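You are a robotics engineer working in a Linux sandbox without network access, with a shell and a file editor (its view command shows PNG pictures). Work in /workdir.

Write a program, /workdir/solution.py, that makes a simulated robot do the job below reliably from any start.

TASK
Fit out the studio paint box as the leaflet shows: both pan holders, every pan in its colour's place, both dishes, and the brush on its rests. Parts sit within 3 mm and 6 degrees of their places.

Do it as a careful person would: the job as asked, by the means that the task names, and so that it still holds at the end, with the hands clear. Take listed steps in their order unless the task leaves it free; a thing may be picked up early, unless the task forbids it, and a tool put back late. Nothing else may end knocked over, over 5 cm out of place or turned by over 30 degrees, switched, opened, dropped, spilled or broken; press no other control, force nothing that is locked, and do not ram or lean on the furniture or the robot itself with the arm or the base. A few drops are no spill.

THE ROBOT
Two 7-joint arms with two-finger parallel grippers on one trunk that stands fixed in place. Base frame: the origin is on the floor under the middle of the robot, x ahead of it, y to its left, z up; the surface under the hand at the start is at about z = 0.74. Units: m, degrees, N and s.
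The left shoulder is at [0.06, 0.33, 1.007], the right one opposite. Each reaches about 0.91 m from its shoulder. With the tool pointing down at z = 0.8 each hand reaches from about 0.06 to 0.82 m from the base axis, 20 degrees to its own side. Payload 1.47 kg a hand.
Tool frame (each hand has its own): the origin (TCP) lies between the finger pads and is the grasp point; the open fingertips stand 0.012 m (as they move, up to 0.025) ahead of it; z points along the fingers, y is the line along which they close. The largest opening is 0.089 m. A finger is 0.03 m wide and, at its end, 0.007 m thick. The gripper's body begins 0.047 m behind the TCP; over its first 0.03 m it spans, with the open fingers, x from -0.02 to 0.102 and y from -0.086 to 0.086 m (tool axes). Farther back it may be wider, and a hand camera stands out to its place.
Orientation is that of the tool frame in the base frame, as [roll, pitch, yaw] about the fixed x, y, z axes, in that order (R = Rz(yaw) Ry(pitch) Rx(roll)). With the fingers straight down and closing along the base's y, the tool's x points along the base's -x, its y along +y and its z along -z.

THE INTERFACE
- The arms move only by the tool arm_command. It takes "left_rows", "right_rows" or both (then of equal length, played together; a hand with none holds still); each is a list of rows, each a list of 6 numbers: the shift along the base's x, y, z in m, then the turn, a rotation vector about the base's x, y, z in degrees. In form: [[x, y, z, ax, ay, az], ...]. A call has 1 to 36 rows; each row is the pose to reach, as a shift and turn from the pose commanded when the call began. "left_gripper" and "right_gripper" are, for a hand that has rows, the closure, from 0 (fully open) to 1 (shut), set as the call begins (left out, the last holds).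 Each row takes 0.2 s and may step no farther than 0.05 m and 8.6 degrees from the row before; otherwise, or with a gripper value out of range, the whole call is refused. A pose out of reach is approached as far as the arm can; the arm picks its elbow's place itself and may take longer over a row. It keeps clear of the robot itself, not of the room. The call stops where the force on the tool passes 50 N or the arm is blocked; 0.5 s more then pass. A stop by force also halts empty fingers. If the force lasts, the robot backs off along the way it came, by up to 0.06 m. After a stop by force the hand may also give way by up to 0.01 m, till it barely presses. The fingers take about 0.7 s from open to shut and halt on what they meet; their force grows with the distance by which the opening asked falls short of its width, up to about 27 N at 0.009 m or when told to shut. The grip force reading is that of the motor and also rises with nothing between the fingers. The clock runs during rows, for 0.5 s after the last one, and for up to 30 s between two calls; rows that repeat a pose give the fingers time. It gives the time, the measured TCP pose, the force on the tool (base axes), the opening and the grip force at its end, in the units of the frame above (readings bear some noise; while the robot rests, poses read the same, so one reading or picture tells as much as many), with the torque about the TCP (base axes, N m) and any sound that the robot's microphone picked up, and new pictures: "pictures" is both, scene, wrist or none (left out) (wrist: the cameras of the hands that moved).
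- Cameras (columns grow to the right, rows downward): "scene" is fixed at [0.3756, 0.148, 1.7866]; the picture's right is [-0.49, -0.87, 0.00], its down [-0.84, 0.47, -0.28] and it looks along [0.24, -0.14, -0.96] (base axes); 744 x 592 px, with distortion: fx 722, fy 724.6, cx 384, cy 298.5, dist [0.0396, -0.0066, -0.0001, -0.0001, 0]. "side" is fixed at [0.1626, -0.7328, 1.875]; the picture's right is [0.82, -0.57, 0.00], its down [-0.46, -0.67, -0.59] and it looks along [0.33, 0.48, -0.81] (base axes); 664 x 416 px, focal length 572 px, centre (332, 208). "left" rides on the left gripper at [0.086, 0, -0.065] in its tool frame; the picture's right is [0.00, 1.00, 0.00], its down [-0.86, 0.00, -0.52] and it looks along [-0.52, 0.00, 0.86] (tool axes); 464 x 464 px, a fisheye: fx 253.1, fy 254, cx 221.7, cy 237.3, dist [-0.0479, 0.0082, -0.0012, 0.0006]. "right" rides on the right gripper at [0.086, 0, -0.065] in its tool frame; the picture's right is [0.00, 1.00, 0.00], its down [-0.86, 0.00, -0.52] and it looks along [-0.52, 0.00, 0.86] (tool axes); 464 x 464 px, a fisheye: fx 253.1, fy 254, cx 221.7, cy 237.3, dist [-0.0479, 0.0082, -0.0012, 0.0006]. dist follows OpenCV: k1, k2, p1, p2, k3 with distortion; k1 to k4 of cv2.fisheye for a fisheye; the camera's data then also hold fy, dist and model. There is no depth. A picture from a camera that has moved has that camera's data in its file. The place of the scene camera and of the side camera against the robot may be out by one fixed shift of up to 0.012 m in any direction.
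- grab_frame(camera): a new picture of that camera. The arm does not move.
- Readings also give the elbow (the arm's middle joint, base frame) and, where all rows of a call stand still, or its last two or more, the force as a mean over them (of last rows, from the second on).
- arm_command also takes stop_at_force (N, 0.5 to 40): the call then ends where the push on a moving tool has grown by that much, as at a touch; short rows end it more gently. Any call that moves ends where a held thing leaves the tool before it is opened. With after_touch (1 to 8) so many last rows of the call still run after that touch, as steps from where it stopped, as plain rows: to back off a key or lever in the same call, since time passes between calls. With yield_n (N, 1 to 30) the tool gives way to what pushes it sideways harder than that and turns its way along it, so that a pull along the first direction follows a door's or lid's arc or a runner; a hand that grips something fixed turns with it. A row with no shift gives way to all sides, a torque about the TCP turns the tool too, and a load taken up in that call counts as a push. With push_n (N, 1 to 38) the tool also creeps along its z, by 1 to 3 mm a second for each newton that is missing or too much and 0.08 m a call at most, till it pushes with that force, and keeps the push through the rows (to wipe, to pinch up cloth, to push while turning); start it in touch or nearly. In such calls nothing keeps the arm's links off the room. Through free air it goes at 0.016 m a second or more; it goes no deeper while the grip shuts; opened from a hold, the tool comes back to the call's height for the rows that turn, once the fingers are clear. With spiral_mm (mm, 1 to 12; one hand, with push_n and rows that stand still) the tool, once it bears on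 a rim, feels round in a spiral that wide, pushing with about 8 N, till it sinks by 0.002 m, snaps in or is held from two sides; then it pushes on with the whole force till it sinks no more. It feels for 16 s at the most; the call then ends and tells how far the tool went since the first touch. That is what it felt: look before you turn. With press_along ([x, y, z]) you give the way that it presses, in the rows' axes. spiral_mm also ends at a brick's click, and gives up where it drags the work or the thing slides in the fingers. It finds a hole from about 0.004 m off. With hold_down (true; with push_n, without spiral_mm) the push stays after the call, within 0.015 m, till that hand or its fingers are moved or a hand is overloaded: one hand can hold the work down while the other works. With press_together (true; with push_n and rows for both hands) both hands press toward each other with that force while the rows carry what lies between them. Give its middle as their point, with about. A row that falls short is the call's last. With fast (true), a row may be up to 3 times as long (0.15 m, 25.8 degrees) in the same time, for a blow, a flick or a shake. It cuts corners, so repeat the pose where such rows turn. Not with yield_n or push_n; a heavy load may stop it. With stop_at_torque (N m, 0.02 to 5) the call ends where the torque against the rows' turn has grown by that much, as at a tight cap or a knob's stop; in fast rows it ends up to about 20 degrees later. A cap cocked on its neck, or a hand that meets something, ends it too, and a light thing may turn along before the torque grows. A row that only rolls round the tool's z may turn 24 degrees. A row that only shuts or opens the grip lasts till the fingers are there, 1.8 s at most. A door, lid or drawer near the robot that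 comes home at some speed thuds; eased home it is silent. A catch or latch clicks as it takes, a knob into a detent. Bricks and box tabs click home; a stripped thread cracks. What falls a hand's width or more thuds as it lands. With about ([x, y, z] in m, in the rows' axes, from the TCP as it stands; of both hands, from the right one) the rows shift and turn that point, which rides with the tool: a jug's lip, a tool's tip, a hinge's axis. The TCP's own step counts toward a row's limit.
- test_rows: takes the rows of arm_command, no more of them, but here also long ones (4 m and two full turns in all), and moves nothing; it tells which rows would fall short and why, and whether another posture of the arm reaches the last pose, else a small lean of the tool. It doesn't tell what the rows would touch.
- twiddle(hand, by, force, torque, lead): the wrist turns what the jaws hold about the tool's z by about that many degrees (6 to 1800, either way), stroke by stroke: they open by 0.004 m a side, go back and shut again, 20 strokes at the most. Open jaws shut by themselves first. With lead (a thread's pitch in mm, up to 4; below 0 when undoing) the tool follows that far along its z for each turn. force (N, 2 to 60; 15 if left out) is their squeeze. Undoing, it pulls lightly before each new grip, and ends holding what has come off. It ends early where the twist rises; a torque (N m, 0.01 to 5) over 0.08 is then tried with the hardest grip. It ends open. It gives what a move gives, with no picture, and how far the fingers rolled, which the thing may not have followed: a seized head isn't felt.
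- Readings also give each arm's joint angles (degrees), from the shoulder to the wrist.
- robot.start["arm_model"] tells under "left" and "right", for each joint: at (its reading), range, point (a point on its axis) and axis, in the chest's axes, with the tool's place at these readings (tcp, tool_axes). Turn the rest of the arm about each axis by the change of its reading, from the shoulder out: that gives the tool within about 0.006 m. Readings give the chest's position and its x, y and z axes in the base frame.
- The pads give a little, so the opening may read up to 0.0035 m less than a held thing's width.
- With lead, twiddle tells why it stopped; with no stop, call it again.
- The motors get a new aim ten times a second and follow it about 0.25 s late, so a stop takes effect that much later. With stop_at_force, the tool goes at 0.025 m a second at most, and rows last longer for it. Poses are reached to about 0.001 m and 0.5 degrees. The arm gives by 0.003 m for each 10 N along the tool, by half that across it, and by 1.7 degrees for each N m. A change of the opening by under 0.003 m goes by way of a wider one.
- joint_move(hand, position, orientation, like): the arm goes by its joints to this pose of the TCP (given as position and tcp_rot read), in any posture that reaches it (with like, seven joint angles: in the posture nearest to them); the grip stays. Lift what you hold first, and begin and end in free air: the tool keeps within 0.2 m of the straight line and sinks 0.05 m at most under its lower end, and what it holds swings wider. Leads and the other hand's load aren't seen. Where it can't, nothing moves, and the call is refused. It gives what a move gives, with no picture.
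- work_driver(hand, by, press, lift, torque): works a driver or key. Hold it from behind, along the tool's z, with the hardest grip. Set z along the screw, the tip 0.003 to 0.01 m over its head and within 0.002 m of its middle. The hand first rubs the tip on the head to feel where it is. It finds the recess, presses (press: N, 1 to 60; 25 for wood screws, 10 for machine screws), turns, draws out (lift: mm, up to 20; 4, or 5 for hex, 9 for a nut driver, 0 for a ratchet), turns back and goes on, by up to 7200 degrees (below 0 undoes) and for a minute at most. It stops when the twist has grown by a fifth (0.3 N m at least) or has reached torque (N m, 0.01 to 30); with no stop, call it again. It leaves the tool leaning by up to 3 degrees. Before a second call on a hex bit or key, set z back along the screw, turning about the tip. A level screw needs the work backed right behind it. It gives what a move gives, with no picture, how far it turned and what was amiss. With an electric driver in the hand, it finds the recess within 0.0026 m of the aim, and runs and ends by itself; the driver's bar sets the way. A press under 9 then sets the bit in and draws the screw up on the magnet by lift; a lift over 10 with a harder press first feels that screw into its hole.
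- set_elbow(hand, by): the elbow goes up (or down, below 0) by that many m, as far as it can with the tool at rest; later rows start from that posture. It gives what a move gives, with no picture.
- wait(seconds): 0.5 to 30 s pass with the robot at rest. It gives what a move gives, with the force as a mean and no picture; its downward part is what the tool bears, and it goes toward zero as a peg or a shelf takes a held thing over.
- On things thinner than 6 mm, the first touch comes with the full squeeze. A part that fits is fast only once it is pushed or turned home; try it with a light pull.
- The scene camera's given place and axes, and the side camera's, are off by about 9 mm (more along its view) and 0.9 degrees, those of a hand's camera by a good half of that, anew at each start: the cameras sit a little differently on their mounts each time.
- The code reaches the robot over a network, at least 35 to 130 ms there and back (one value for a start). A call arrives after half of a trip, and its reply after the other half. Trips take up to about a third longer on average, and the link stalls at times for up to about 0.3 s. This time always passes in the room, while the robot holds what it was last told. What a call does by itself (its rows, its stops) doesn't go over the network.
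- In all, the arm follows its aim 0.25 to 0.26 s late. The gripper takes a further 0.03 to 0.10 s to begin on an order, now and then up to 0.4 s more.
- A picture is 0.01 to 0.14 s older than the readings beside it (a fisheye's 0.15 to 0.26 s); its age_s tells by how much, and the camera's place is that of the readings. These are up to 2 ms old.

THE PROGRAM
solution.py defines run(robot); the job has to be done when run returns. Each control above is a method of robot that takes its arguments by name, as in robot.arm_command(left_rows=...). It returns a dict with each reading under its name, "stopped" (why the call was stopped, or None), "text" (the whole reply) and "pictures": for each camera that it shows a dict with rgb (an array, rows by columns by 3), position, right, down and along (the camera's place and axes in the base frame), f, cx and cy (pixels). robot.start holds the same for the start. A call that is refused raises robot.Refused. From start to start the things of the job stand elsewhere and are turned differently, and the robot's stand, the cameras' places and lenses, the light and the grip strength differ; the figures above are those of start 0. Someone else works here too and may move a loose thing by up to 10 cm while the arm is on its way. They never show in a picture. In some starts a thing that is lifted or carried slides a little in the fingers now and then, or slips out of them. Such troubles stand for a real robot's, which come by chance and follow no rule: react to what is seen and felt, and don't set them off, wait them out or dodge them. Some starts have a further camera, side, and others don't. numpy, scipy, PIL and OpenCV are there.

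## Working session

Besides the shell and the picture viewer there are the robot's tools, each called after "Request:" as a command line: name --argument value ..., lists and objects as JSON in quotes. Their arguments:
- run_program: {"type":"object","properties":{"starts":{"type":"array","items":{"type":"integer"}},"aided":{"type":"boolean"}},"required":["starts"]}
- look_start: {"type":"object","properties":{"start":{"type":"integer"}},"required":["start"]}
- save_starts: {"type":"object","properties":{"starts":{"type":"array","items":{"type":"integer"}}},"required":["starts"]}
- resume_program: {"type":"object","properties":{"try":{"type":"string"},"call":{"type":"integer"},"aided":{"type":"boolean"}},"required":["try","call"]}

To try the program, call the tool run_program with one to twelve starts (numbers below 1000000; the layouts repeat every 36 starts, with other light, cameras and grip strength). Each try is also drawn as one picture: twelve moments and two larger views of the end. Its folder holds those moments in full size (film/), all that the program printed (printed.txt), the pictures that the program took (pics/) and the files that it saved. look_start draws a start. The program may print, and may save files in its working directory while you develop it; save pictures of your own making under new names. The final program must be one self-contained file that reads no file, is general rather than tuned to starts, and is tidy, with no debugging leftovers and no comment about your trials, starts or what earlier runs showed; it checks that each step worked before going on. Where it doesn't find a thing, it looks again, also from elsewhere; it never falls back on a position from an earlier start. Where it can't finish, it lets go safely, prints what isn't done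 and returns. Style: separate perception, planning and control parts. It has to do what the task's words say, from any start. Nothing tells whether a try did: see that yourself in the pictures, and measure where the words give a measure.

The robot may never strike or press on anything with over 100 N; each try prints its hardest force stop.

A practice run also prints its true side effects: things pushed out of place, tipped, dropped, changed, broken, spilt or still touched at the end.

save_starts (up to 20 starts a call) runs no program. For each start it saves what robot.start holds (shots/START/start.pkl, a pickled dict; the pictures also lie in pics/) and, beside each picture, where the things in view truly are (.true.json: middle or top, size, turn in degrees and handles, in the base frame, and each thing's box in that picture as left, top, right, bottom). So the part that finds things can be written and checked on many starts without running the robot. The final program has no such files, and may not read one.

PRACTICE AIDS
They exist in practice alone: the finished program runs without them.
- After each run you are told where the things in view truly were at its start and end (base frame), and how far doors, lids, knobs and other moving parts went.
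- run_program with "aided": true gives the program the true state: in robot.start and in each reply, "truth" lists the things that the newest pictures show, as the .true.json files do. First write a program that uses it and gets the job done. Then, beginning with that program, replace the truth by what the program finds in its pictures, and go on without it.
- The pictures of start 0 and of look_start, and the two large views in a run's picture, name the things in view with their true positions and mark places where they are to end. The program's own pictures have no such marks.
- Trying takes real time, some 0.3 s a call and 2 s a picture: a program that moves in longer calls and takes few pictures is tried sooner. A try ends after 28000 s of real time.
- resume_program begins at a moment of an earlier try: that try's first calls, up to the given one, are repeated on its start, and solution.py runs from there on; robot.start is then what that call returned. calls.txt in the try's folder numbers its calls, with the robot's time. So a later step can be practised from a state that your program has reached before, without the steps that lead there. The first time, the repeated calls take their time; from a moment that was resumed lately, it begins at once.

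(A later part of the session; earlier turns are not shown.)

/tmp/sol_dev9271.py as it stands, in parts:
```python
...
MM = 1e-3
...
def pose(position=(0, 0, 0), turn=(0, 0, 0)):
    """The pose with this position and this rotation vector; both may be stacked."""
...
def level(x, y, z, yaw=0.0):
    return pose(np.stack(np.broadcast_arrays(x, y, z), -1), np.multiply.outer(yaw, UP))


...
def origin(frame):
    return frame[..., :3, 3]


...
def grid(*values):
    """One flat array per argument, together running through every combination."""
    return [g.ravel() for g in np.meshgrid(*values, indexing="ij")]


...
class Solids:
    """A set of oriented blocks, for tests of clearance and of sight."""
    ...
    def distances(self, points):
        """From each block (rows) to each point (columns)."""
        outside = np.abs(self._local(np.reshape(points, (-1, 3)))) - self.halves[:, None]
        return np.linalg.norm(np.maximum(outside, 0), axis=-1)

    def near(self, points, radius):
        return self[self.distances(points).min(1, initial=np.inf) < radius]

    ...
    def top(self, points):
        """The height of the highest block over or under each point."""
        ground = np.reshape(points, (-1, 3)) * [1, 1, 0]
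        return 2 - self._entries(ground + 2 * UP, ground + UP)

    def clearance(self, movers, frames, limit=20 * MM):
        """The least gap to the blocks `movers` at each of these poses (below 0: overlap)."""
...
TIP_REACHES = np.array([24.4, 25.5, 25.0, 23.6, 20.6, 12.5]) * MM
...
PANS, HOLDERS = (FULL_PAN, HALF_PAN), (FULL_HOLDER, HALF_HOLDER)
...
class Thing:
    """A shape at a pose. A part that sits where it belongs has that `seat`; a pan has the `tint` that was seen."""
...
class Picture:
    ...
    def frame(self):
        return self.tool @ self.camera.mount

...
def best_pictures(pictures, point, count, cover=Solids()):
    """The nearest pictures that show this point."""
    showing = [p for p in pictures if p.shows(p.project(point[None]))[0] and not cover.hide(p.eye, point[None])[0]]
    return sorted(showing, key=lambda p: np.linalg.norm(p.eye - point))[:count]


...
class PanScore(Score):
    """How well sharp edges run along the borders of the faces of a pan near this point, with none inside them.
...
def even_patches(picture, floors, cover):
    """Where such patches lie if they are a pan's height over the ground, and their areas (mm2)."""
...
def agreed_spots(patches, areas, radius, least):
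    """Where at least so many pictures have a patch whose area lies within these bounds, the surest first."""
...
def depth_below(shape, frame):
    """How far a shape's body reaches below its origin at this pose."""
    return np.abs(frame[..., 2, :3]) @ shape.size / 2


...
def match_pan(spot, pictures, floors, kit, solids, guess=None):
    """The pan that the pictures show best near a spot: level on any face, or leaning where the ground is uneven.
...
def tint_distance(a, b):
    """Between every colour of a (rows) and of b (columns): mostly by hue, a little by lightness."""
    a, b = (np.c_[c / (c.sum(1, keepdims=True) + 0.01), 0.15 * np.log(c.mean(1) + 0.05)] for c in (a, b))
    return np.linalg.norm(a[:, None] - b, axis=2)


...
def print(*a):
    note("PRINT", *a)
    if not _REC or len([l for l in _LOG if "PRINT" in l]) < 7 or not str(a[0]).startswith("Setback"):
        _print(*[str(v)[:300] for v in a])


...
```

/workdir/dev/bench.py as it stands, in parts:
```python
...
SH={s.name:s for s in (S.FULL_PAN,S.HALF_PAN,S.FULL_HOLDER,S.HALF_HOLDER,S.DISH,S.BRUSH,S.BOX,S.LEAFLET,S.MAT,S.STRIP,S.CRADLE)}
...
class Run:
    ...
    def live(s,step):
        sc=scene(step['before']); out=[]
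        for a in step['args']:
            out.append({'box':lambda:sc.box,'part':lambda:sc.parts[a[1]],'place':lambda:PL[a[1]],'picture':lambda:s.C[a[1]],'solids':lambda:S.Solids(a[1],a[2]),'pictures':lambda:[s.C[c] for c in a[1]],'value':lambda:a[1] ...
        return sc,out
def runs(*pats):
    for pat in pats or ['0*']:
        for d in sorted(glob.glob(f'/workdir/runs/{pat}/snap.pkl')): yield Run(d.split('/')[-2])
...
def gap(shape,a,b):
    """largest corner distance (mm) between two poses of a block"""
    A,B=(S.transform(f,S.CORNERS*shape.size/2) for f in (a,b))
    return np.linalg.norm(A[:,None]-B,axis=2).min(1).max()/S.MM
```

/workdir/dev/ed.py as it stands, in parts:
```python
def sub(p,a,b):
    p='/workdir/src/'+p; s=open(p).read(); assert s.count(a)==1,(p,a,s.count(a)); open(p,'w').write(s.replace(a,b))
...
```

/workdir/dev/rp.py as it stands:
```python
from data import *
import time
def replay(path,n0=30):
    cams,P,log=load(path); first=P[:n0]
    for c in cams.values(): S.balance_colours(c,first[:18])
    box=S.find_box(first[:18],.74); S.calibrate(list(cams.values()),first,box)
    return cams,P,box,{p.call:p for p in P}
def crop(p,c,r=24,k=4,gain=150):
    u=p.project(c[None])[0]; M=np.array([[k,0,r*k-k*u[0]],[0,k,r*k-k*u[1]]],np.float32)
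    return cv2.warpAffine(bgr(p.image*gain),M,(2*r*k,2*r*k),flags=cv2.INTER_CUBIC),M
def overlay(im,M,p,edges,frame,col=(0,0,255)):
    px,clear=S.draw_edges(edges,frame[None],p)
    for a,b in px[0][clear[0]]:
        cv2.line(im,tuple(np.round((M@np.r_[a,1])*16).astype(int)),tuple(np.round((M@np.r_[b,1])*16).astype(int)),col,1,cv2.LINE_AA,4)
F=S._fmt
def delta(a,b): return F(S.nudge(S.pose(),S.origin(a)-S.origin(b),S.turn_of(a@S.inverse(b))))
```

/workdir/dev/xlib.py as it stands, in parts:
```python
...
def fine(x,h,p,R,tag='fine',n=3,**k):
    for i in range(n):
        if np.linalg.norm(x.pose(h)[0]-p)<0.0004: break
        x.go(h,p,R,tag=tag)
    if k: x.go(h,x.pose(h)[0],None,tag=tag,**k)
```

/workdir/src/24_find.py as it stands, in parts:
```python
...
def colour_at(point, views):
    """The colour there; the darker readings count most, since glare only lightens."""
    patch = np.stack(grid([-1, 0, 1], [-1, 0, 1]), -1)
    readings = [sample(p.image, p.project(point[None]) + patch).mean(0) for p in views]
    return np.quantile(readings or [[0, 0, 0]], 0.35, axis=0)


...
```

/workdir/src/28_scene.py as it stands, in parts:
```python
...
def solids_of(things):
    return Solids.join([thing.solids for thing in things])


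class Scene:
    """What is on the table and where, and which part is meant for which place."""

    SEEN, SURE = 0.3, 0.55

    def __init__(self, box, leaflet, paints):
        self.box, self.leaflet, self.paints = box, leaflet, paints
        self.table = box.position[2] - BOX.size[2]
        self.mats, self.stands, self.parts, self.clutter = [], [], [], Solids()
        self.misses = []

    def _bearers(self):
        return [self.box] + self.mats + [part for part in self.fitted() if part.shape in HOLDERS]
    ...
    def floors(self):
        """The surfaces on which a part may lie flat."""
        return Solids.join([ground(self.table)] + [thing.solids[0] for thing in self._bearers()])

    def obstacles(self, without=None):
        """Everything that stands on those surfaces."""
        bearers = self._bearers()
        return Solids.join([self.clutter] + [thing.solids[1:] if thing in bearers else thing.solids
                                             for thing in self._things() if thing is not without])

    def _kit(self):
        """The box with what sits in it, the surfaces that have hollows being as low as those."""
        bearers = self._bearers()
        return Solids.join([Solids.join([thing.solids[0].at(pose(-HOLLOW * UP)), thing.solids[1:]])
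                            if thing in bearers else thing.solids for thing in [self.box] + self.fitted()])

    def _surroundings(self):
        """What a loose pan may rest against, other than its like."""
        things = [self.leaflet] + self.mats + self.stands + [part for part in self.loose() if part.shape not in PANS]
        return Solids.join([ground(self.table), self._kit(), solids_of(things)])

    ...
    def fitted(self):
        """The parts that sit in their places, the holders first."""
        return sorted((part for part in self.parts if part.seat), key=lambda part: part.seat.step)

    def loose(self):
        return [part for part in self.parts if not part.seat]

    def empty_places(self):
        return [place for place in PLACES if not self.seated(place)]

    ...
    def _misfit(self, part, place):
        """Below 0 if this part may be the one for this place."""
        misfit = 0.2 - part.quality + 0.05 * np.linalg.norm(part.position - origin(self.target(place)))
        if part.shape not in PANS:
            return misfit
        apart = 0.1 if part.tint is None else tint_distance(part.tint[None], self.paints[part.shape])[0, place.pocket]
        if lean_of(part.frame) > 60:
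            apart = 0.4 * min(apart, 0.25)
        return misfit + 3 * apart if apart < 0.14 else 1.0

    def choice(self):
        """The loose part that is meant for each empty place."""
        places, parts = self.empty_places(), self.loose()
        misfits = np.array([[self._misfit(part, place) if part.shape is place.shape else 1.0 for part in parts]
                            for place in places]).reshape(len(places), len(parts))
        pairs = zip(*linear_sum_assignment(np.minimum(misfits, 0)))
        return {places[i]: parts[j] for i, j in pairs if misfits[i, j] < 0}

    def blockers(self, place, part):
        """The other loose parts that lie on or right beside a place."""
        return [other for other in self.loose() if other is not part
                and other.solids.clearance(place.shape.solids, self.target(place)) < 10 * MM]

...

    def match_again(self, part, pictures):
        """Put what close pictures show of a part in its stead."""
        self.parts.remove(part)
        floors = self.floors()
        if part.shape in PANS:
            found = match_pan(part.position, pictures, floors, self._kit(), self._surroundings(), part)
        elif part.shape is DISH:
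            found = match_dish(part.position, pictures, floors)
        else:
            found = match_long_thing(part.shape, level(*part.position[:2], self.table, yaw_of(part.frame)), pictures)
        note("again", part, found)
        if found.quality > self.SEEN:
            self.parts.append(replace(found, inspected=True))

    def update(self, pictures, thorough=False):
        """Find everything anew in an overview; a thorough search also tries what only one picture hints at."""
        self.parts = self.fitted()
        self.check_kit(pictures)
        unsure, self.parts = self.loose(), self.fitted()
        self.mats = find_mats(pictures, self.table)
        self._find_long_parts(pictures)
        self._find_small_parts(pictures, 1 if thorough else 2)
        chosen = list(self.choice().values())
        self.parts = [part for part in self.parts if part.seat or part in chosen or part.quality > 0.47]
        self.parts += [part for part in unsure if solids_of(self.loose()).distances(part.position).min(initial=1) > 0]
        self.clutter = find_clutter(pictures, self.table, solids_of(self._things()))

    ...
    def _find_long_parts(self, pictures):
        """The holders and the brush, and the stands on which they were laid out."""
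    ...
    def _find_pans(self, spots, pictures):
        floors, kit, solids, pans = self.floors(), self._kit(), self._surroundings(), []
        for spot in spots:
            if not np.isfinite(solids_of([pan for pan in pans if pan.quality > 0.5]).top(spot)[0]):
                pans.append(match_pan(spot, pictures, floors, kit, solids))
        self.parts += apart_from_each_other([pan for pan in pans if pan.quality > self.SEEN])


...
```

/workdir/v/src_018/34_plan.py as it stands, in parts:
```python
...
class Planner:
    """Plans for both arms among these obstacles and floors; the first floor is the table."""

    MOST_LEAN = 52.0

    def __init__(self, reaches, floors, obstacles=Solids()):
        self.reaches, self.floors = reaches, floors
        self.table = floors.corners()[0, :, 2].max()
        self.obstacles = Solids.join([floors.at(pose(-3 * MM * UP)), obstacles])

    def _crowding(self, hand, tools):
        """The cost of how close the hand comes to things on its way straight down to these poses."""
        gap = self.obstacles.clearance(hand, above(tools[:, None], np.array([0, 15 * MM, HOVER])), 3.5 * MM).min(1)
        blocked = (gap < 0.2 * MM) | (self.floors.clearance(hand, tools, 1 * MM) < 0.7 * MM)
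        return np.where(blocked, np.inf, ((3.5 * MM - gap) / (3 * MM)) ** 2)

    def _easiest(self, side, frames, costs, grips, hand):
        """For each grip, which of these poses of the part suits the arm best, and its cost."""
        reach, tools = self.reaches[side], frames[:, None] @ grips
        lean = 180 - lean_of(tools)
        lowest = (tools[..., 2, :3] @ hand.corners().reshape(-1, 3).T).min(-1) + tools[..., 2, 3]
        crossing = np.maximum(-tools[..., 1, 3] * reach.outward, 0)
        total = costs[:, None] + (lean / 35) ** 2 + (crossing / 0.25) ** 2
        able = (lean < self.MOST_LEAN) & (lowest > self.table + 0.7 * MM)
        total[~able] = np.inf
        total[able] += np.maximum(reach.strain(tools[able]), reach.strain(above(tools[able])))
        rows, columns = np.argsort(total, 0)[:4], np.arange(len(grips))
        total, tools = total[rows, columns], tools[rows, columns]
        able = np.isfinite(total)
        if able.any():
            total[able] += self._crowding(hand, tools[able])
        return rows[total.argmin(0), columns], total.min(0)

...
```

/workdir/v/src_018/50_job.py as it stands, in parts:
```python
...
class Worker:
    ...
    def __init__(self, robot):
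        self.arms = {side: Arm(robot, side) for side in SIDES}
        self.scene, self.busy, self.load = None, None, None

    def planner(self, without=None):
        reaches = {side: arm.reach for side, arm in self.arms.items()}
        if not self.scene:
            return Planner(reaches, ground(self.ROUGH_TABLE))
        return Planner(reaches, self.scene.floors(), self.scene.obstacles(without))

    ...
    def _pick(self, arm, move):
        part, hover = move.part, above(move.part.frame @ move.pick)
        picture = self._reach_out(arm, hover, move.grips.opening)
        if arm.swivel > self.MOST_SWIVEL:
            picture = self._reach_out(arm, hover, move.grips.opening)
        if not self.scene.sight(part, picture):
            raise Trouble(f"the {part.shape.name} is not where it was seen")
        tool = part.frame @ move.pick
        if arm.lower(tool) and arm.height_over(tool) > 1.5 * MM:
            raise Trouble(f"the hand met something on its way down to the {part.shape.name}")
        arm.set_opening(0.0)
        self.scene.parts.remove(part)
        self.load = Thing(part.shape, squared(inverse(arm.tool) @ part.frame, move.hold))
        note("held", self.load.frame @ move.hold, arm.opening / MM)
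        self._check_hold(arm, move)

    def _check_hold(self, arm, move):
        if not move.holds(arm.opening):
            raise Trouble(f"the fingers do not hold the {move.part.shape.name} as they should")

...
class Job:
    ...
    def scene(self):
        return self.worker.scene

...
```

```bash
cd /workdir/dev && python - <<'EOF'
from ed import *
sub('34_plan.py','''    """Plans for both arms among these obstacles and floors; the first floor is the table."""

    MOST_LEAN = 52.0

    def __init__(self, reaches, floors, obstacles=Solids()):
        self.reaches, self.floors = reaches, floors
''','''    """Plans for both arms among these obstacles and floors; the first floor is the table.

    It shuns the tool poses of `failures`, at which a pick has gone wrong.
    """

    MOST_LEAN = 52.0

    def __init__(self, reaches, floors, obstacles=Solids(), failures=()):
        self.reaches, self.floors, self.failures = reaches, floors, failures
''')
sub('34_plan.py','''    def _easiest(self''','''    def _wariness(self, tools):
        """The cost of putting the fingertips where they have failed before."""
        tip, cost = pose([0, 0, TIP_REACHES.max()]), 0.0
        for failed in self.failures:
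            apart = np.linalg.norm(origin(tools @ tip) - origin(failed @ tip), axis=-1)
            askew = np.linalg.norm(np.cross(tools[..., :3, 1], failed[:3, 1]), axis=-1)
            cost += 2.5 * np.exp(-(apart / (10 * MM)) ** 2 - (askew / 0.5) ** 2)
        return cost

    def _easiest(self''')
sub('34_plan.py','''        total = costs[:, None] + (lean / 35) ** 2 + (crossing / 0.25) ** 2
''','''        total = costs[:, None] + (lean / 35) ** 2 + (crossing / 0.25) ** 2 + self._wariness(tools)
''')
sub('50_job.py','''        self.scene, self.busy, self.load = None, None, None
''','''        self.scene, self.busy, self.load = None, None, None
        self.failed_picks = []
''')
sub('50_job.py','''self.scene.obstacles(without))''','''self.scene.obstacles(without), self.failed_picks)''')
sub('50_job.py','''        tool = part.frame @ move.pick
        if arm.lower''','''        tool = part.frame @ move.pick
        self.failed_picks.append(tool)
        if arm.lower''')
sub('50_job.py','''arm.opening / MM)
        self._check_hold(arm, move)
''','''arm.opening / MM)
        self._check_hold(arm, move)
        self.failed_picks.pop()
''')
EOF
cat > t53.py <<'EOF'
# stands found with the current source in recorded update steps
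from bench import *
for R in runs(*sys.argv[1:]):
    for st in R.steps:
        if st['kind']!='update': continue
        sc,a=R.live(st); t=time.process_time()
        sc.parts=sc.fitted(); sc.mats=scene(st['after']).mats; sc._find_long_parts(a[0])
        print(R.name,st['call'],[F(p) for p in sc.loose()+sc.stands if p.shape is not S.CRADLE],'%.0fs'%(time.process_time()-t),flush=True)
EOF
python t53.py 018_start19; cat /tmp/s1.txt /tmp/s2.txt | grep -v Setb
```

```text
018_start19 35 ['<full pan holder 677.8,362.3,762.7 y90 l0 q0.64>', '<half pan holder 739.9,362.1,762.4 y90 l0 q0.69>', '<brush 731.8,-161.9,760.2 y-90 l0 q0.86>'] 5s
018_start19 84 ['<brush 732.0,-162.3,760.6 y-90 l0 q0.86>', '<strip 711.1,302.5,753.9 y90 l0 q0.83>', '<strip 711.3,422.4,753.9 y90 l0 q0.78>'] 4s
018_start19 144 ['<brush 731.7,-161.8,759.8 y-90 l0 q0.86>', '<strip 711.0,302.4,754.2 y90 l0 q0.83>', '<strip 710.9,422.3,754.3 y90 l0 q0.78>'] 4s
018_start19 168 ['<brush 731.8,-161.9,759.9 y-90 l0 q0.86>', '<strip 710.9,302.3,753.6 y90 l0 q0.84>', '<strip 711.2,422.4,753.9 y90 l0 q0.78>'] 4s
018_start19 192 ['<brush 731.9,-161.8,760.3 y-90 l0 q0.85>', '<strip 711.0,302.1,753.9 y90 l0 q0.84>', '<strip 710.9,422.1,753.9 y90 l0 q0.78>'] 4s
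018_start19 216 ['<brush 732.0,-161.7,759.5 y-90 l0 q0.86>', '<strip 711.3,302.4,754.1 y90 l0 q0.84>', '<strip 711.4,422.3,754.0 y90 l0 q0.78>'] 4s
018_start19 240 ['<brush 732.0,-161.8,761.0 y-90 l0 q0.86>', '<strip 711.1,302.3,753.8 y90 l0 q0.84>', '<strip 710.9,422.3,753.9 y90 l0 q0.78>'] 4s
018_start19 264 ['<brush 731.8,-162.1,760.1 y-90 l0 q0.86>', '<strip 711.0,302.4,754.0 y90 l0 q0.84>', '<strip 711.0,422.4,754.2 y90 l0 q0.78>'] 4s
018_start19 288 ['<brush 731.8,-162.1,760.7 y-90 l0 q0.85>', '<strip 711.0,302.4,754.1 y90 l0 q0.83>', '<strip 710.9,422.3,753.9 y90 l0 q0.78>'] 4s
018_start19 39 293 294
018_start17 102 413 414
```

```bash
cd /workdir/dev && python - <<'EOF'
from ed import *
sub('50_job.py','''        tool = part.frame @ move.pick
        self.failed_picks.append(tool)
        if arm.lower''','''        tool = part.frame @ move.pick
        try:
            self._grip(arm, move, tool)
        except Trouble:
            self.failed_picks.append(tool)
            raise

    def _grip(self, arm, move, tool):
        part = move.part
        if arm.lower''')
sub('50_job.py','''        self.failed_picks.pop()
''','')
EOF
grep -n "scene\|missing\|PRINT\|761\.\|76[0-3]\..,-26" ../runs/018_start17/log.txt | cut -c1-170 | head -30
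cat > t54.py <<'EOF'
# why is a pan at (x,y) missed in an update?  t54 RUN x y
from bench import *
R=Run(sys.argv[1]); c=np.array([float(sys.argv[2]),float(sys.argv[3]),751])*S.MM; ims=[]
for st in R.steps:
    if st['kind']!='update': continue
    sc,a=R.live(st); P=a[0]; sc=scene(st['after']); near=[F(p) for p in sc.parts if np.linalg.norm(p.position-c)<.03]
    sc.parts=[p for p in sc.parts if p.seat or p.shape not in S.PANS]
    fl=sc.floors(); cover=S.solids_of([sc.leaflet]+[p for p in sc.parts if p.shape is not S.DISH or p.seat])
    pat=[S.even_patches(p,fl,cover) for p in P]
    print(st['call'],a[1:],len(P),'kept',near)
    for p,q in zip(P,pat):
        q=q[np.linalg.norm(q[:,:2]-c[:2],axis=1)<.025]
        if len(q): print('   ',p.call,[((r[:3]-c)/S.MM).round(0).tolist()+[round(r[3])] for r in q])
    for votes in (2,1):
        for s in S.agreed_spots(pat,(25,560),9*S.MM,votes):
            if np.linalg.norm((s-c)[:2])<.025: print('  votes',votes,((s-c)/S.MM).round(0),F(S.match_pan(s,P,fl,sc._kit(),sc._surroundings())))
    ims+=[crop(p,c,k=5)[0] for p in (S.best_pictures(P,c,5)*5)[:5]]
cv2.imwrite('/workdir/v/m.png',np.vstack([np.hstack(ims[i:i+5]) for i in range(0,min(len(ims),20),5)]))
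EOF
python t54.py 018_start17 761 -267
```

```text
40:35 scene 
65:   missing ['half pan 1'] clutter 158
153:84 scene 
178:   missing ['half pan 1'] clutter 160
190:97 PRINT Setback: the left hand stopped short (stopped in row 12 (left hand): the held thing left the tool; the commanded pose is now the measured one).
260:120 scene 
284:   missing ['half pan 1'] clutter 158
413:285 PRINT Setback: no way was found to fill half pan 1.
599:333 scene 
603:   half pan 1 <half pan 761.0,-266.5,752.8 y50 l41 q0.42>
611:   missing [] clutter 146
613:337 again <half pan 761.0,-266.5,752.8 y50 l41 q0.42> <half pan 760.3,-266.4,751.7 y49 l40 q0.53>
614:337 carry right <half pan 760.3,-266.4,751.7 y49 l40 q0.53> -> aside[340.0 0.0 748.9|-27.9 20.7 104.2] w19/33 lean31 cost2.51 tip[-9.  0. -0.]
707:413 PRINT The paint box is fitted out.
35 [] 30 kept []
    19 [[4.0, 5.0, -1.0, 38], [-3.0, 3.0, -1.0, 83]]
    20 [[3.0, 1.0, -1.0, 75], [-2.0, -14.0, -1.0, 8]]
    21 [[2.0, -3.0, -1.0, 63]]
  votes 2 [ 1.  1. -1.] <half pan 762.5,-265.5,750.4 y0 l0 q0.00>
  votes 1 [ 1.  1. -1.] <half pan 762.5,-265.5,750.4 y0 l0 q0.00>
84 [False] 18 kept []
    82 [[4.0, 5.0, -1.0, 30], [-3.0, 3.0, -1.0, 81]]
    83 [[3.0, 2.0, -1.0, 76]]
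    84 [[2.0, -2.0, -1.0, 70]]
  votes 2 [ 1.  2. -1.] <half pan 760.1,-266.7,753.0 y50 l43 q0.22>
  votes 1 [ 1.  2. -1.] <half pan 760.1,-266.7,753.0 y50 l43 q0.22>
120 [False] 18 kept []
    118 [[4.0, 5.0, -1.0, 42], [-3.0, 2.0, -1.0, 81]]
    119 [[3.0, 1.0, -1.0, 81], [-1.0, -16.0, -1.0, 23]]
    120 [[11.0, -4.0, -1.0, 15], [2.0, -2.0, -1.0, 58], [6.0, -14.0, -1.0, 21], [2.0, 14.0, -1.0, 11]]
  votes 2 [ 1.  2. -1.] <half pan 760.6,-266.3,751.8 y48 l35 q0.25>
  votes 1 [ 1.  2. -1.] <half pan 760.6,-266.3,751.8 y48 l35 q0.25>
333 [True] 44 kept ['<half pan 761.0,-266.5,752.8 y50 l41 q0.42>']
    302 [[-1.0, -0.0, -1.0, 13]]
    304 [[3.0, 5.0, -1.0, 32], [-3.0, 2.0, -1.0, 78]]
    305 [[3.0, 1.0, -1.0, 77]]
    306 [[3.0, -2.0, -1.0, 61], [6.0, -17.0, -1.0, 24]]
    315 [[5.0, 3.0, -1.0, 28], [-2.0, 2.0, -1.0, 23]]
    316 [[4.0, -1.0, -1.0, 42]]
    318 [[1.0, -1.0, -1.0, 107], [1.0, 0.0, -1.0, 206], [2.0, 14.0, -1.0, 13]]
    319 [[2.0, 3.0, -1.0, 106]]
    331 [[5.0, -4.0, -1.0, 29]]
  votes 2 [ 2.  1. -1.] <half pan 761.0,-266.5,752.8 y50 l41 q0.42>
  votes 1 [ 2.  1. -1.] <half pan 761.0,-266.5,752.8 y50 l41 q0.42>
```

View /workdir/v/m.png

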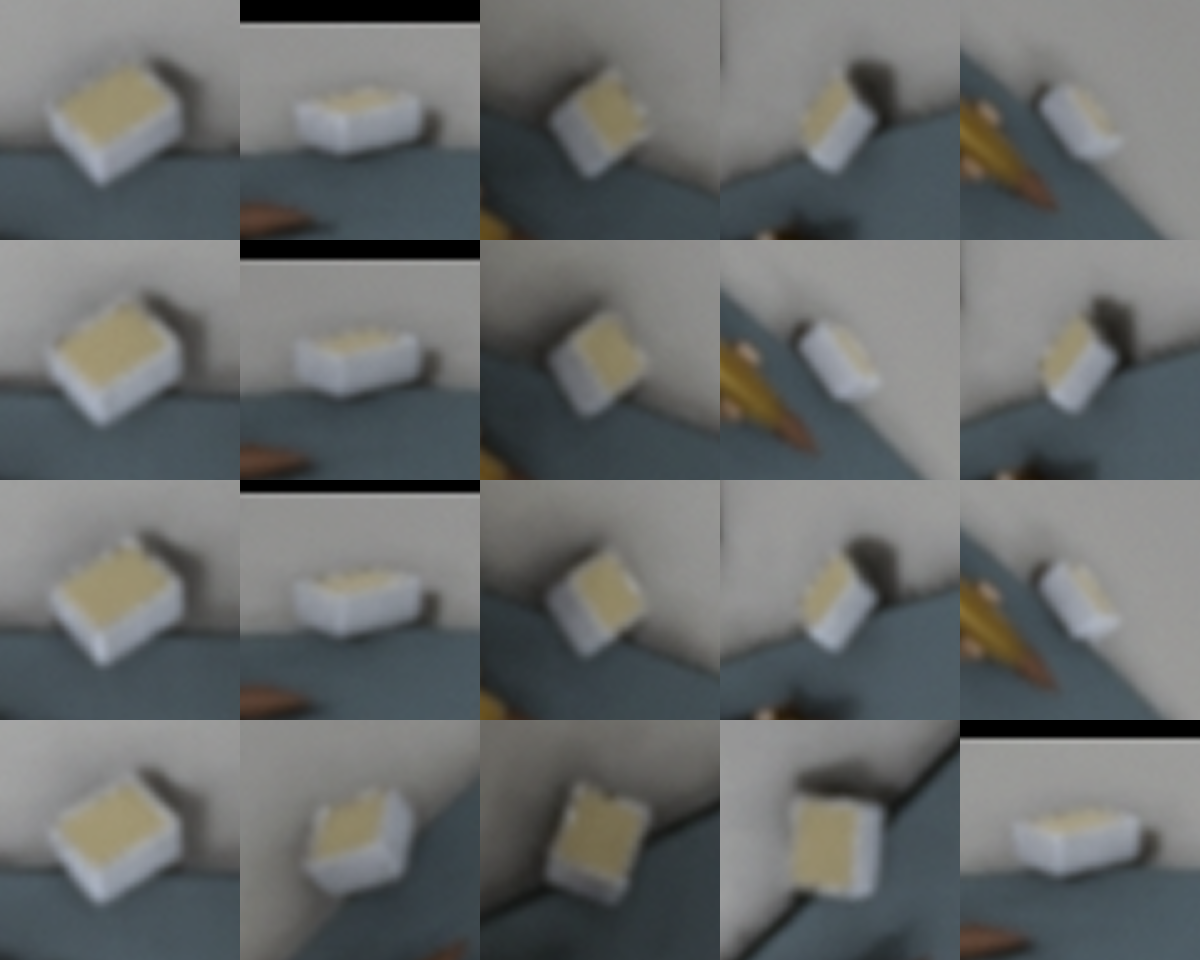

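```bash
cd /workdir/dev && cat /tmp/s1.txt /tmp/s2.txt | grep -v Setb; cat > t55.py <<'EOF'
# weak matches in recorded updates
from bench import *
orig=S.match_pan; got=[]
def mp(spot,*a):
    r=orig(spot,*a); got.append((spot,r)); return r
S.match_pan=mp
for R in runs(*sys.argv[1:]):
    for st in R.steps:
        if st['kind']!='update': continue
        sc,a=R.live(st); got.clear(); t=time.process_time(); sc.update(*a,**st['kw'])
        ch=sc.choice(); miss=[p for p in sc.empty_places() if p not in ch]
        kept=S.solids_of([p for p in sc.parts if p.shape in S.PANS])
        weak=[(s,r) for s,r in got if kept.distances(s).min(initial=1)>5*S.MM]
        print(R.name,st['call'],a[1:],'%.0fs'%(time.process_time()-t),'missing',[p.name for p in miss],'spots',len(got),'weak',len(weak))
        if miss:
          for s,r in sorted(weak,key=lambda w:-w[1].quality)[:8]:
            c=S.colour_at(s,S.best_pictures(a[0],s,5)); print('     ',(s/S.MM).round(0),F(r),[round(float(S.tint_distance(c[None],sc.paints[p.shape])[0,p.pocket]),2) for p in miss if p.shape in S.PANS],flush=True)
        else: print('     ',[round(float(r.quality),2) for s,r in sorted(weak,key=lambda w:-w[1].quality)],flush=True)
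EOF
python t55.py 018_start17 018_start15
```

```text
018_start19 39 293 294
018_start17 102 413 414
018_start20 100 380 381
018_start17 35 [] 18s missing ['half pan 1'] spots 38 weak 24
      [396.  73. 756.] <half pan 398.3,73.3,758.4 y16 l0 q0.25> [0.14]
      [413.  51. 768.] <half pan 406.0,50.0,758.4 y16 l0 q0.22> [0.13]
      [408.  65. 768.] <half pan 399.3,71.5,758.4 y14 l0 q0.20> [0.13]
      [589.   4. 768.] <full pan 579.7,-2.3,758.4 y107 l0 q0.19> [0.19]
      [ 511. -567.  750.] <full pan 511.7,-570.8,744.4 y111 l0 q0.17> [0.19]
      [602. 121. 768.] <half pan 603.8,124.6,758.4 y16 l0 q0.14> [0.16]
      [713. 372. 759.] <full pan 712.2,367.5,759.5 y88 l42 q0.13> [0.06]
      [711. 252. 759.] <full pan 711.5,256.0,760.4 y-90 l133 q0.12> [0.05]
018_start17 84 [False] 26s missing ['half pan 1'] spots 62 weak 48
      [455.  68. 772.] <full pan 454.6,72.9,762.4 y17 l0 q0.26> [0.14]
      [523.  42. 772.] <half pan 530.2,43.0,762.4 y16 l0 q0.24> [0.13]
      [536.  50. 771.] <half pan 530.1,42.9,762.4 y17 l0 q0.24> [0.13]
      [ 762. -265.  750.] <half pan 760.1,-266.7,753.0 y50 l43 q0.22> [0.03]
      [541.  82. 772.] <full pan 533.0,92.0,762.4 y19 l0 q0.20> [0.12]
      [502.  36. 772.] <half pan 508.3,36.3,762.4 y17 l0 q0.18> [0.14]
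      [499.  23. 772.] <half pan 486.8,29.5,762.4 y17 l0 q0.18> [0.13]
      [454.   9. 772.] <full pan 446.1,15.8,762.4 y16 l0 q0.18> [0.13]
018_start17 120 [False] 25s missing ['half pan 1'] spots 60 weak 46
      [ 762. -265.  750.] <half pan 760.6,-266.3,751.8 y48 l35 q0.25> [0.03]
      [454.  11. 772.] <half pan 444.0,14.8,762.4 y17 l0 q0.23> [0.13]
      [444.  18. 772.] <half pan 443.9,14.8,762.4 y16 l0 q0.23> [0.14]
      [467.  64. 772.] <full pan 456.1,69.4,762.4 y17 l0 q0.22> [0.11]
      [498.  27. 772.] <half pan 508.4,36.1,762.4 y15 l0 q0.20> [0.13]
      [482.  28. 772.] <half pan 487.1,29.3,762.4 y17 l0 q0.19> [0.13]
      [ 511. -567.  750.] <full pan 512.3,-570.9,744.4 y110 l0 q0.17> [0.19]
      [523.  42. 772.] <half pan 530.0,43.0,762.4 y17 l0 q0.15> [0.14]
018_start17 333 [True] 48s missing [] spots 148 weak 146
      [0.22, 0.22, 0.21, 0.2, 0.19, 0.15, 0.15, 0.15, 0.14, 0.14, 0.13, 0.13, 0.13, 0.13, 0.12, 0.11, 0.11, 0.1, 0.09, 0.09, 0.09, 0.09, 0.08, 0.08, 0.08, 0.07, 0.07, 0.07, 0.06, 0.06, 0.06, 0.06, 0.05, 0.05, 0.05, 0.04, 0.04, 0.04, 0.04, 0.04, 0.04, 0.03, 0.03, 0.03, 0.03, 0.02, 0.02, 0.02, 0.01, 0.01, 0.01, 0.01, 0.0, 0.0, 0.0, 0.0, 0.0, 0.0, 0.0, 0.0, 0.0, 0.0, 0.0, 0.0, 0.0, 0.0, 0.0, 0.0, 0.0, 0.0, 0.0, 0.0, 0.0, 0.0, 0.0, 0.0, 0.0, 0.0, 0.0, 0.0, 0.0, 0.0, 0.0, 0.0, 0.0, 0.0, 0.0, 0.0, 0.0, 0.0, 0.0, 0.0, 0.0, 0.0, 0.0, 0.0, 0.0, 0.0, 0.0, 0.0, 0.0, 0.0, 0.0, 0.0, 0.0, 0.0, 0.0, 0.0, 0.0, 0.0, 0.0, 0.0, 0.0, 0.0, 0.0, 0.0, 0.0, 0.0, 0.0, 0.0, 0.0, 0.0, 0.0, 0.0, 0.0, 0.0, 0.0, 0.0, 0.0, 0.0, 0.0, 0.0, 0.0, 0.0, 0.0, 0.0, 0.0, 0.0, 0.0, 0.0, 0.0, 0.0, 0.0, 0.0, 0.0, 0.0]
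```

```bash
cd /workdir/dev && python - <<'EOF'
from ed import *
sub('28_scene.py','''        apart = 0.1 if part.tint is None else tint_distance(part.tint[None], self.paints[part.shape])[0, place.pocket]
''','''        apart = 0.1 if part.tint is None else tint_distance(part.tint[None], self.paints[place.shape])[0, place.pocket]
''')
sub('28_scene.py','''    def blockers(self''','''    def _likely(self):
        """The chosen parts, and for each pan's place that has none the two faint matches that come nearest."""
        chosen = self.choice()
        likely = list(chosen.values())
        faint = [part for part in self.loose() if part.shape in PANS and part.quality < self.CLEAR and part not in likely]
        for place in self.empty_places():
            if place.shape in PANS and place not in chosen:
                misfits = np.array([self._misfit(part, place) for part in faint])
                likely += [faint[n] for n in np.argsort(misfits)[:2] if misfits[n] < 0.22]
        return likely

    def blockers(self''')
sub('28_scene.py','''    SEEN, SURE = 0.3, 0.55
''','''    FAINT, SEEN, CLEAR, SURE = 0.1, 0.3, 0.47, 0.55
''')
sub('28_scene.py','''        chosen = list(self.choice().values())
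        self.parts = [part for part in self.parts if part.seat or part in chosen or part.quality > 0.47]
''','''        likely = self._likely()
        self.parts = [part for part in self.parts if part.seat or part in likely or part.quality > self.CLEAR]
''')
sub('28_scene.py','''if pan.quality > self.SEEN])''','''if pan.quality > self.FAINT])''')
EOF
cat /tmp/s1.txt /tmp/s2.txt | grep -v Setb; python t54.py 018_start15 520 -322
```

```text
018_start19 39 293 294
018_start15 108 497 498
018_start17 102 413 414
018_start20 100 380 381
018_start18 102 390 391
35 [] 30 kept ['<half pan 520.2,-322.0,750.4 y127 l48 q0.48>']
    13 [[-3.0, 3.0, -1.0, 18], [-3.0, 4.0, -1.0, 46]]
    14 [[-0.0, 15.0, -1.0, 9], [-2.0, -1.0, -1.0, 66], [-2.0, -1.0, -1.0, 89]]
    15 [[-0.0, -4.0, -1.0, 25]]
    17 [[-18.0, 1.0, -1.0, 168257], [-12.0, 7.0, -1.0, 182600], [2.0, -6.0, -1.0, 11], [-5.0, 0.0, -1.0, 11]]
    18 [[2.0, 1.0, -1.0, 31]]
    23 [[3.0, -3.0, -1.0, 52]]
    25 [[5.0, -3.0, -1.0, 51]]
    31 [[2.0, -3.0, -1.0, 61]]
  votes 2 [ 1. -1. -1.] <half pan 520.2,-322.0,750.4 y127 l48 q0.48>
  votes 1 [ 1. -1. -1.] <half pan 520.2,-322.0,750.4 y127 l48 q0.48>
84 [False] 18 kept []
    76 [[-2.0, 4.0, -1.0, 21], [-3.0, 4.0, -1.0, 49]]
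    77 [[-3.0, -1.0, -1.0, 66], [-3.0, -1.0, -1.0, 91]]
    78 [[4.0, -1.0, -1.0, 30], [-2.0, -5.0, -1.0, 30]]
    80 [[-16.0, -1.0, -1.0, 159914], [14.0, 6.0, 8.0, 9], [-12.0, -3.0, -1.0, 169389], [-5.0, 0.0, -1.0, 14]]
    81 [[-4.0, 4.0, -1.0, 19]]
  votes 2 [-1. -1. -1.] <half pan 520.2,-322.0,751.1 y125 l49 q0.51>
  votes 1 [-1. -1. -1.] <half pan 520.2,-322.0,751.1 y125 l49 q0.51>
251 [False] 18 kept []
    243 [[-3.0, 3.0, -1.0, 21], [-3.0, 3.0, -1.0, 48]]
    244 [[-3.0, -1.0, -1.0, 66], [-3.0, -22.0, -1.0, 27], [5.0, 23.0, -1.0, 6], [-3.0, -1.0, -1.0, 90]]
    245 [[-2.0, -5.0, -1.0, 27]]
    247 [[-12.0, -1.0, -1.0, 157424], [-8.0, -3.0, -1.0, 167242], [1.0, -6.0, -1.0, 22], [-6.0, -1.0, -1.0, 12]]
    248 [[1.0, -1.0, -1.0, 19], [-5.0, 4.0, -1.0, 28]]
  votes 2 [-3.  0. -1.] <half pan 516.9,-322.0,750.3 y0 l0 q0.00>
  votes 1 [-3.  0. -1.] <half pan 516.9,-322.0,750.3 y0 l0 q0.00>
  votes 1 [ -3. -22.  -1.] <half pan 506.6,-353.5,747.3 y40 l90 q0.01>
279 [False] 18 kept []
    271 [[-3.0, 3.0, -1.0, 21], [-3.0, 4.0, -1.0, 50]]
    272 [[-2.0, -1.0, -1.0, 67], [-2.0, -1.0, -1.0, 91]]
    273 [[-3.0, -5.0, -1.0, 24]]
    275 [[-17.0, 2.0, -1.0, 162733], [-12.0, -0.0, -1.0, 172250], [2.0, -6.0, -1.0, 18], [-5.0, 0.0, -1.0, 10]]
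    276 [[-6.0, 0.0, -1.0, 21]]
  votes 2 [-2.  1. -1.] <half pan 517.8,-321.0,750.3 y0 l0 q0.00>
  votes 1 [-2.  1. -1.] <half pan 517.8,-321.0,750.3 y0 l0 q0.00>
379 [True] 44 kept []
    344 [[-2.0, 4.0, -1.0, 21], [-3.0, 3.0, -1.0, 50]]
    345 [[-2.0, -1.0, -1.0, 66], [-1.0, -20.0, -1.0, 35], [-2.0, -1.0, -1.0, 89]]
    346 [[4.0, -2.0, -1.0, 29], [-3.0, -5.0, -1.0, 27]]
    348 [[-14.0, 0.0, -1.0, 158942], [-10.0, -2.0, -1.0, 168763], [-6.0, 0.0, -1.0, 12]]
    357 [[-4.0, -2.0, -1.0, 36], [-0.0, 21.0, -1.0, 31], [4.0, 3.0, -1.0, 26], [-4.0, -2.0, -1.0, 52]]
    358 [[-4.0, 2.0, -1.0, 39]]
    370 [[2.0, -4.0, -1.0, 44]]
  votes 2 [-1. -1. -1.] <half pan 518.8,-322.8,750.3 y0 l0 q0.00>
  votes 1 [-1. -1. -1.] <half pan 518.8,-322.8,750.3 y0 l0 q0.00>
  votes 1 [-0. 21. -1.] <full pan 508.4,-294.8,744.3 y-57 l180 q0.01>
  votes 1 [ -1. -20.  -1.] <full pan 507.1,-349.6,744.3 y-36 l180 q0.01>
426 [True] 44 kept ['<half pan 519.8,-321.8,751.6 y129 l42 q0.40>']
    391 [[-2.0, 3.0, -1.0, 21], [-2.0, 4.0, -1.0, 44]]
    392 [[-3.0, -1.0, -1.0, 67], [-3.0, -1.0, -1.0, 91]]
    393 [[-2.0, -6.0, -1.0, 27]]
    394 [[-6.0, -4.0, -1.0, 26]]
    395 [[-14.0, 1.0, -1.0, 161809], [-10.0, -1.0, -1.0, 171703], [1.0, -5.0, -1.0, 18], [-6.0, 0.0, -1.0, 12]]
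    396 [[-5.0, 4.0, -1.0, 19]]
    404 [[-4.0, -1.0, -1.0, 33], [-1.0, 20.0, -1.0, 17], [-7.0, 11.0, -1.0, 11], [4.0, 4.0, -1.0, 25], [-4.0, -2.0, -1.0, 53]]
    405 [[-4.0, 3.0, -1.0, 20], [-0.0, -14.0, -1.0, 10], [-4.0, 3.0, -1.0, 39]]
    408 [[13.0, -10.0, 8.0, 13]]
  votes 2 [-3. -1. -1.] <half pan 520.2,-321.9,752.3 y125 l51 q0.60>
  votes 1 [-3. -1. -1.] <half pan 520.2,-321.9,752.3 y125 l51 q0.60>
```

```bash
cd /workdir/dev && cat > t56.py <<'EOF'
# rough ranking of leaning seeds against a known pose
from bench import *
R=Run(sys.argv[1]); c=np.array([float(sys.argv[2]),float(sys.argv[3]),751])*S.MM
true=[S.Thing(SH[t[0]],t[1]) for st in R.steps if st['kind']=='match_again' for t in st['after']['parts'] if np.linalg.norm(t[1][:3,3]-c)<.004 and t[5]][0]
print(F(true),F(true.frame))
for st in R.steps:
    if st['kind']!='update': continue
    sc,a=R.live(st); P=a[0]; sc=scene(st['after'])
    sc.parts=[p for p in sc.parts if p.seat or p.shape not in S.PANS]
    fl=sc.floors(); cover=S.solids_of([sc.leaflet]+[p for p in sc.parts if p.shape is not S.DISH or p.seat])
    pat=[S.even_patches(p,fl,cover) for p in P]
    spot=[s for s in S.agreed_spots(pat,(25,560),9*S.MM,2) if np.linalg.norm((s-c)[:2])<.012][0]
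    solids=sc._surroundings().near(spot,.15); middle=np.r_[spot[:2],fl.top(spot)[0]+.01]
    views=S.best_pictures(P,middle,5,solids); rough,fine=S.PanScore(views[:3],middle,1.5*S.MM),S.PanScore(views,middle)
    sh=np.arange(-6,7,3)*S.MM; x,y,yaw=S.grid(sh,sh,np.arange(0,180,15)); shape=true.shape
    fr=np.concatenate([S.level(spot[0]+x,spot[1]+y,sc.table+S.depth_below(shape,l),yaw)@l for l in S.LEANS])
    fr=fr[solids.near(spot,.04).distances(S.origin(fr)).min(0,initial=1)>4*S.MM]
    r=rough(shape,fr); o=np.argsort(-r); g=np.array([gap(shape,f,true.frame) for f in fr])
    print(st['call'],[p.call for p in views],'true rough %.2f fine %.2f'%(rough(shape,true.frame[None])[0],fine(shape,true.frame[None])[0]),'sunk %.1f'%(-solids.clearance(shape.solids,true.frame)/S.MM),'top',[(round(float(r[n]),2),round(float(g[n]),1)) for n in o[:8]],'nearest',round(g.min(),1),round(float(r[g.argmin()]),2),list(o).index(g.argmin()))
EOF
python t56.py 018_start15 520 -322; python t56.py 018_start17 761 -267
```

```text
<half pan 519.8,-321.3,751.2 y128 l43 q1.00> [519.8 -321.3 751.2|-51.1 -20.6 129.2]
35 [14, 17, 13, 18, 20] true rough 0.32 fine 0.48 sunk 0.2 top [(0.06, 9.9), (0.04, 9.6), (-0.08, 11.6), (-0.08, 10.0), (-0.09, 10.7), (-0.09, 10.4), (-0.12, 9.1), (-0.12, 9.9)] nearest 8.3 -0.29 34
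84 [77, 80, 76, 81, 83] true rough 0.35 fine 0.48 sunk 0.2 top [(0.03, 9.9), (0.02, 10.1), (-0.07, 10.7), (-0.1, 10.6), (-0.1, 10.1), (-0.12, 9.0), (-0.14, 9.0), (-0.15, 9.9)] nearest 8.3 -0.42 59
251 [244, 247, 243, 248, 246] true rough 0.32 fine 0.44 sunk 0.2 top [(0.05, 11.1), (0.04, 9.5), (0.01, 9.5), (-0.03, 10.7), (-0.13, 10.4), (-0.15, 9.7), (-0.17, 9.8), (-0.19, 8.7)] nearest 8.2 -0.2 10
279 [272, 275, 271, 276, 278] true rough 0.33 fine 0.46 sunk 0.2 top [(0.05, 10.6), (0.02, 10.2), (-0.06, 9.3), (-0.07, 9.0), (-0.08, 10.6), (-0.12, 10.2), (-0.13, 8.7), (-0.14, 14.1)] nearest 8.5 -0.42 88
379 [345, 357, 348, 358, 361] true rough 0.37 fine 0.50 sunk 0.2 top [(0.02, 10.1), (0.0, 9.9), (-0.01, 9.0), (-0.04, 9.9), (-0.06, 10.9), (-0.08, 10.7), (-0.1, 9.1), (-0.11, 10.0)] nearest 8.3 -0.25 17
426 [392, 404, 405, 395, 408] true rough 0.43 fine 0.51 sunk 0.2 top [(0.22, 9.9), (0.08, 9.9), (-0.02, 11.3), (-0.04, 8.9), (-0.08, 10.9), (-0.1, 11.4), (-0.1, 9.9), (-0.11, 12.7)] nearest 8.2 -0.44 98
<half pan 760.3,-266.4,751.7 y49 l40 q1.00> [760.3 -266.4 751.7|12.1 38.7 40.0]
35 [20, 17, 21, 16, 19] true rough 0.31 fine 0.30 sunk -0.5 top [(0.21, 9.7), (0.13, 9.3), (0.12, 11.0), (0.1, 8.9), (0.08, 10.2), (0.08, 9.7), (0.08, 11.5), (0.05, 9.4)] nearest 8.4 -0.37 479
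84 [83, 80, 84, 79, 82] true rough 0.32 fine 0.35 sunk -0.4 top [(0.26, 9.6), (0.18, 10.9), (0.15, 9.2), (0.13, 9.7), (0.1, 8.8), (0.08, 8.5), (0.07, 10.3), (0.06, 10.3)] nearest 8.4 0.02 12
120 [119, 116, 120, 115, 118] true rough 0.35 fine 0.33 sunk -0.4 top [(0.27, 9.7), (0.18, 9.3), (0.16, 9.7), (0.16, 10.9), (0.12, 8.8), (0.1, 8.5), (0.09, 10.1), (0.07, 9.4)] nearest 8.4 -0.33 382
333 [305, 316, 318, 319, 302] true rough 0.39 fine 0.44 sunk -0.4 top [(0.23, 10.1), (0.19, 8.7), (0.16, 8.7), (0.16, 9.2), (0.15, 9.2), (0.15, 11.3), (0.13, 9.8), (0.11, 9.3)] nearest 8.2 -0.28 237
```

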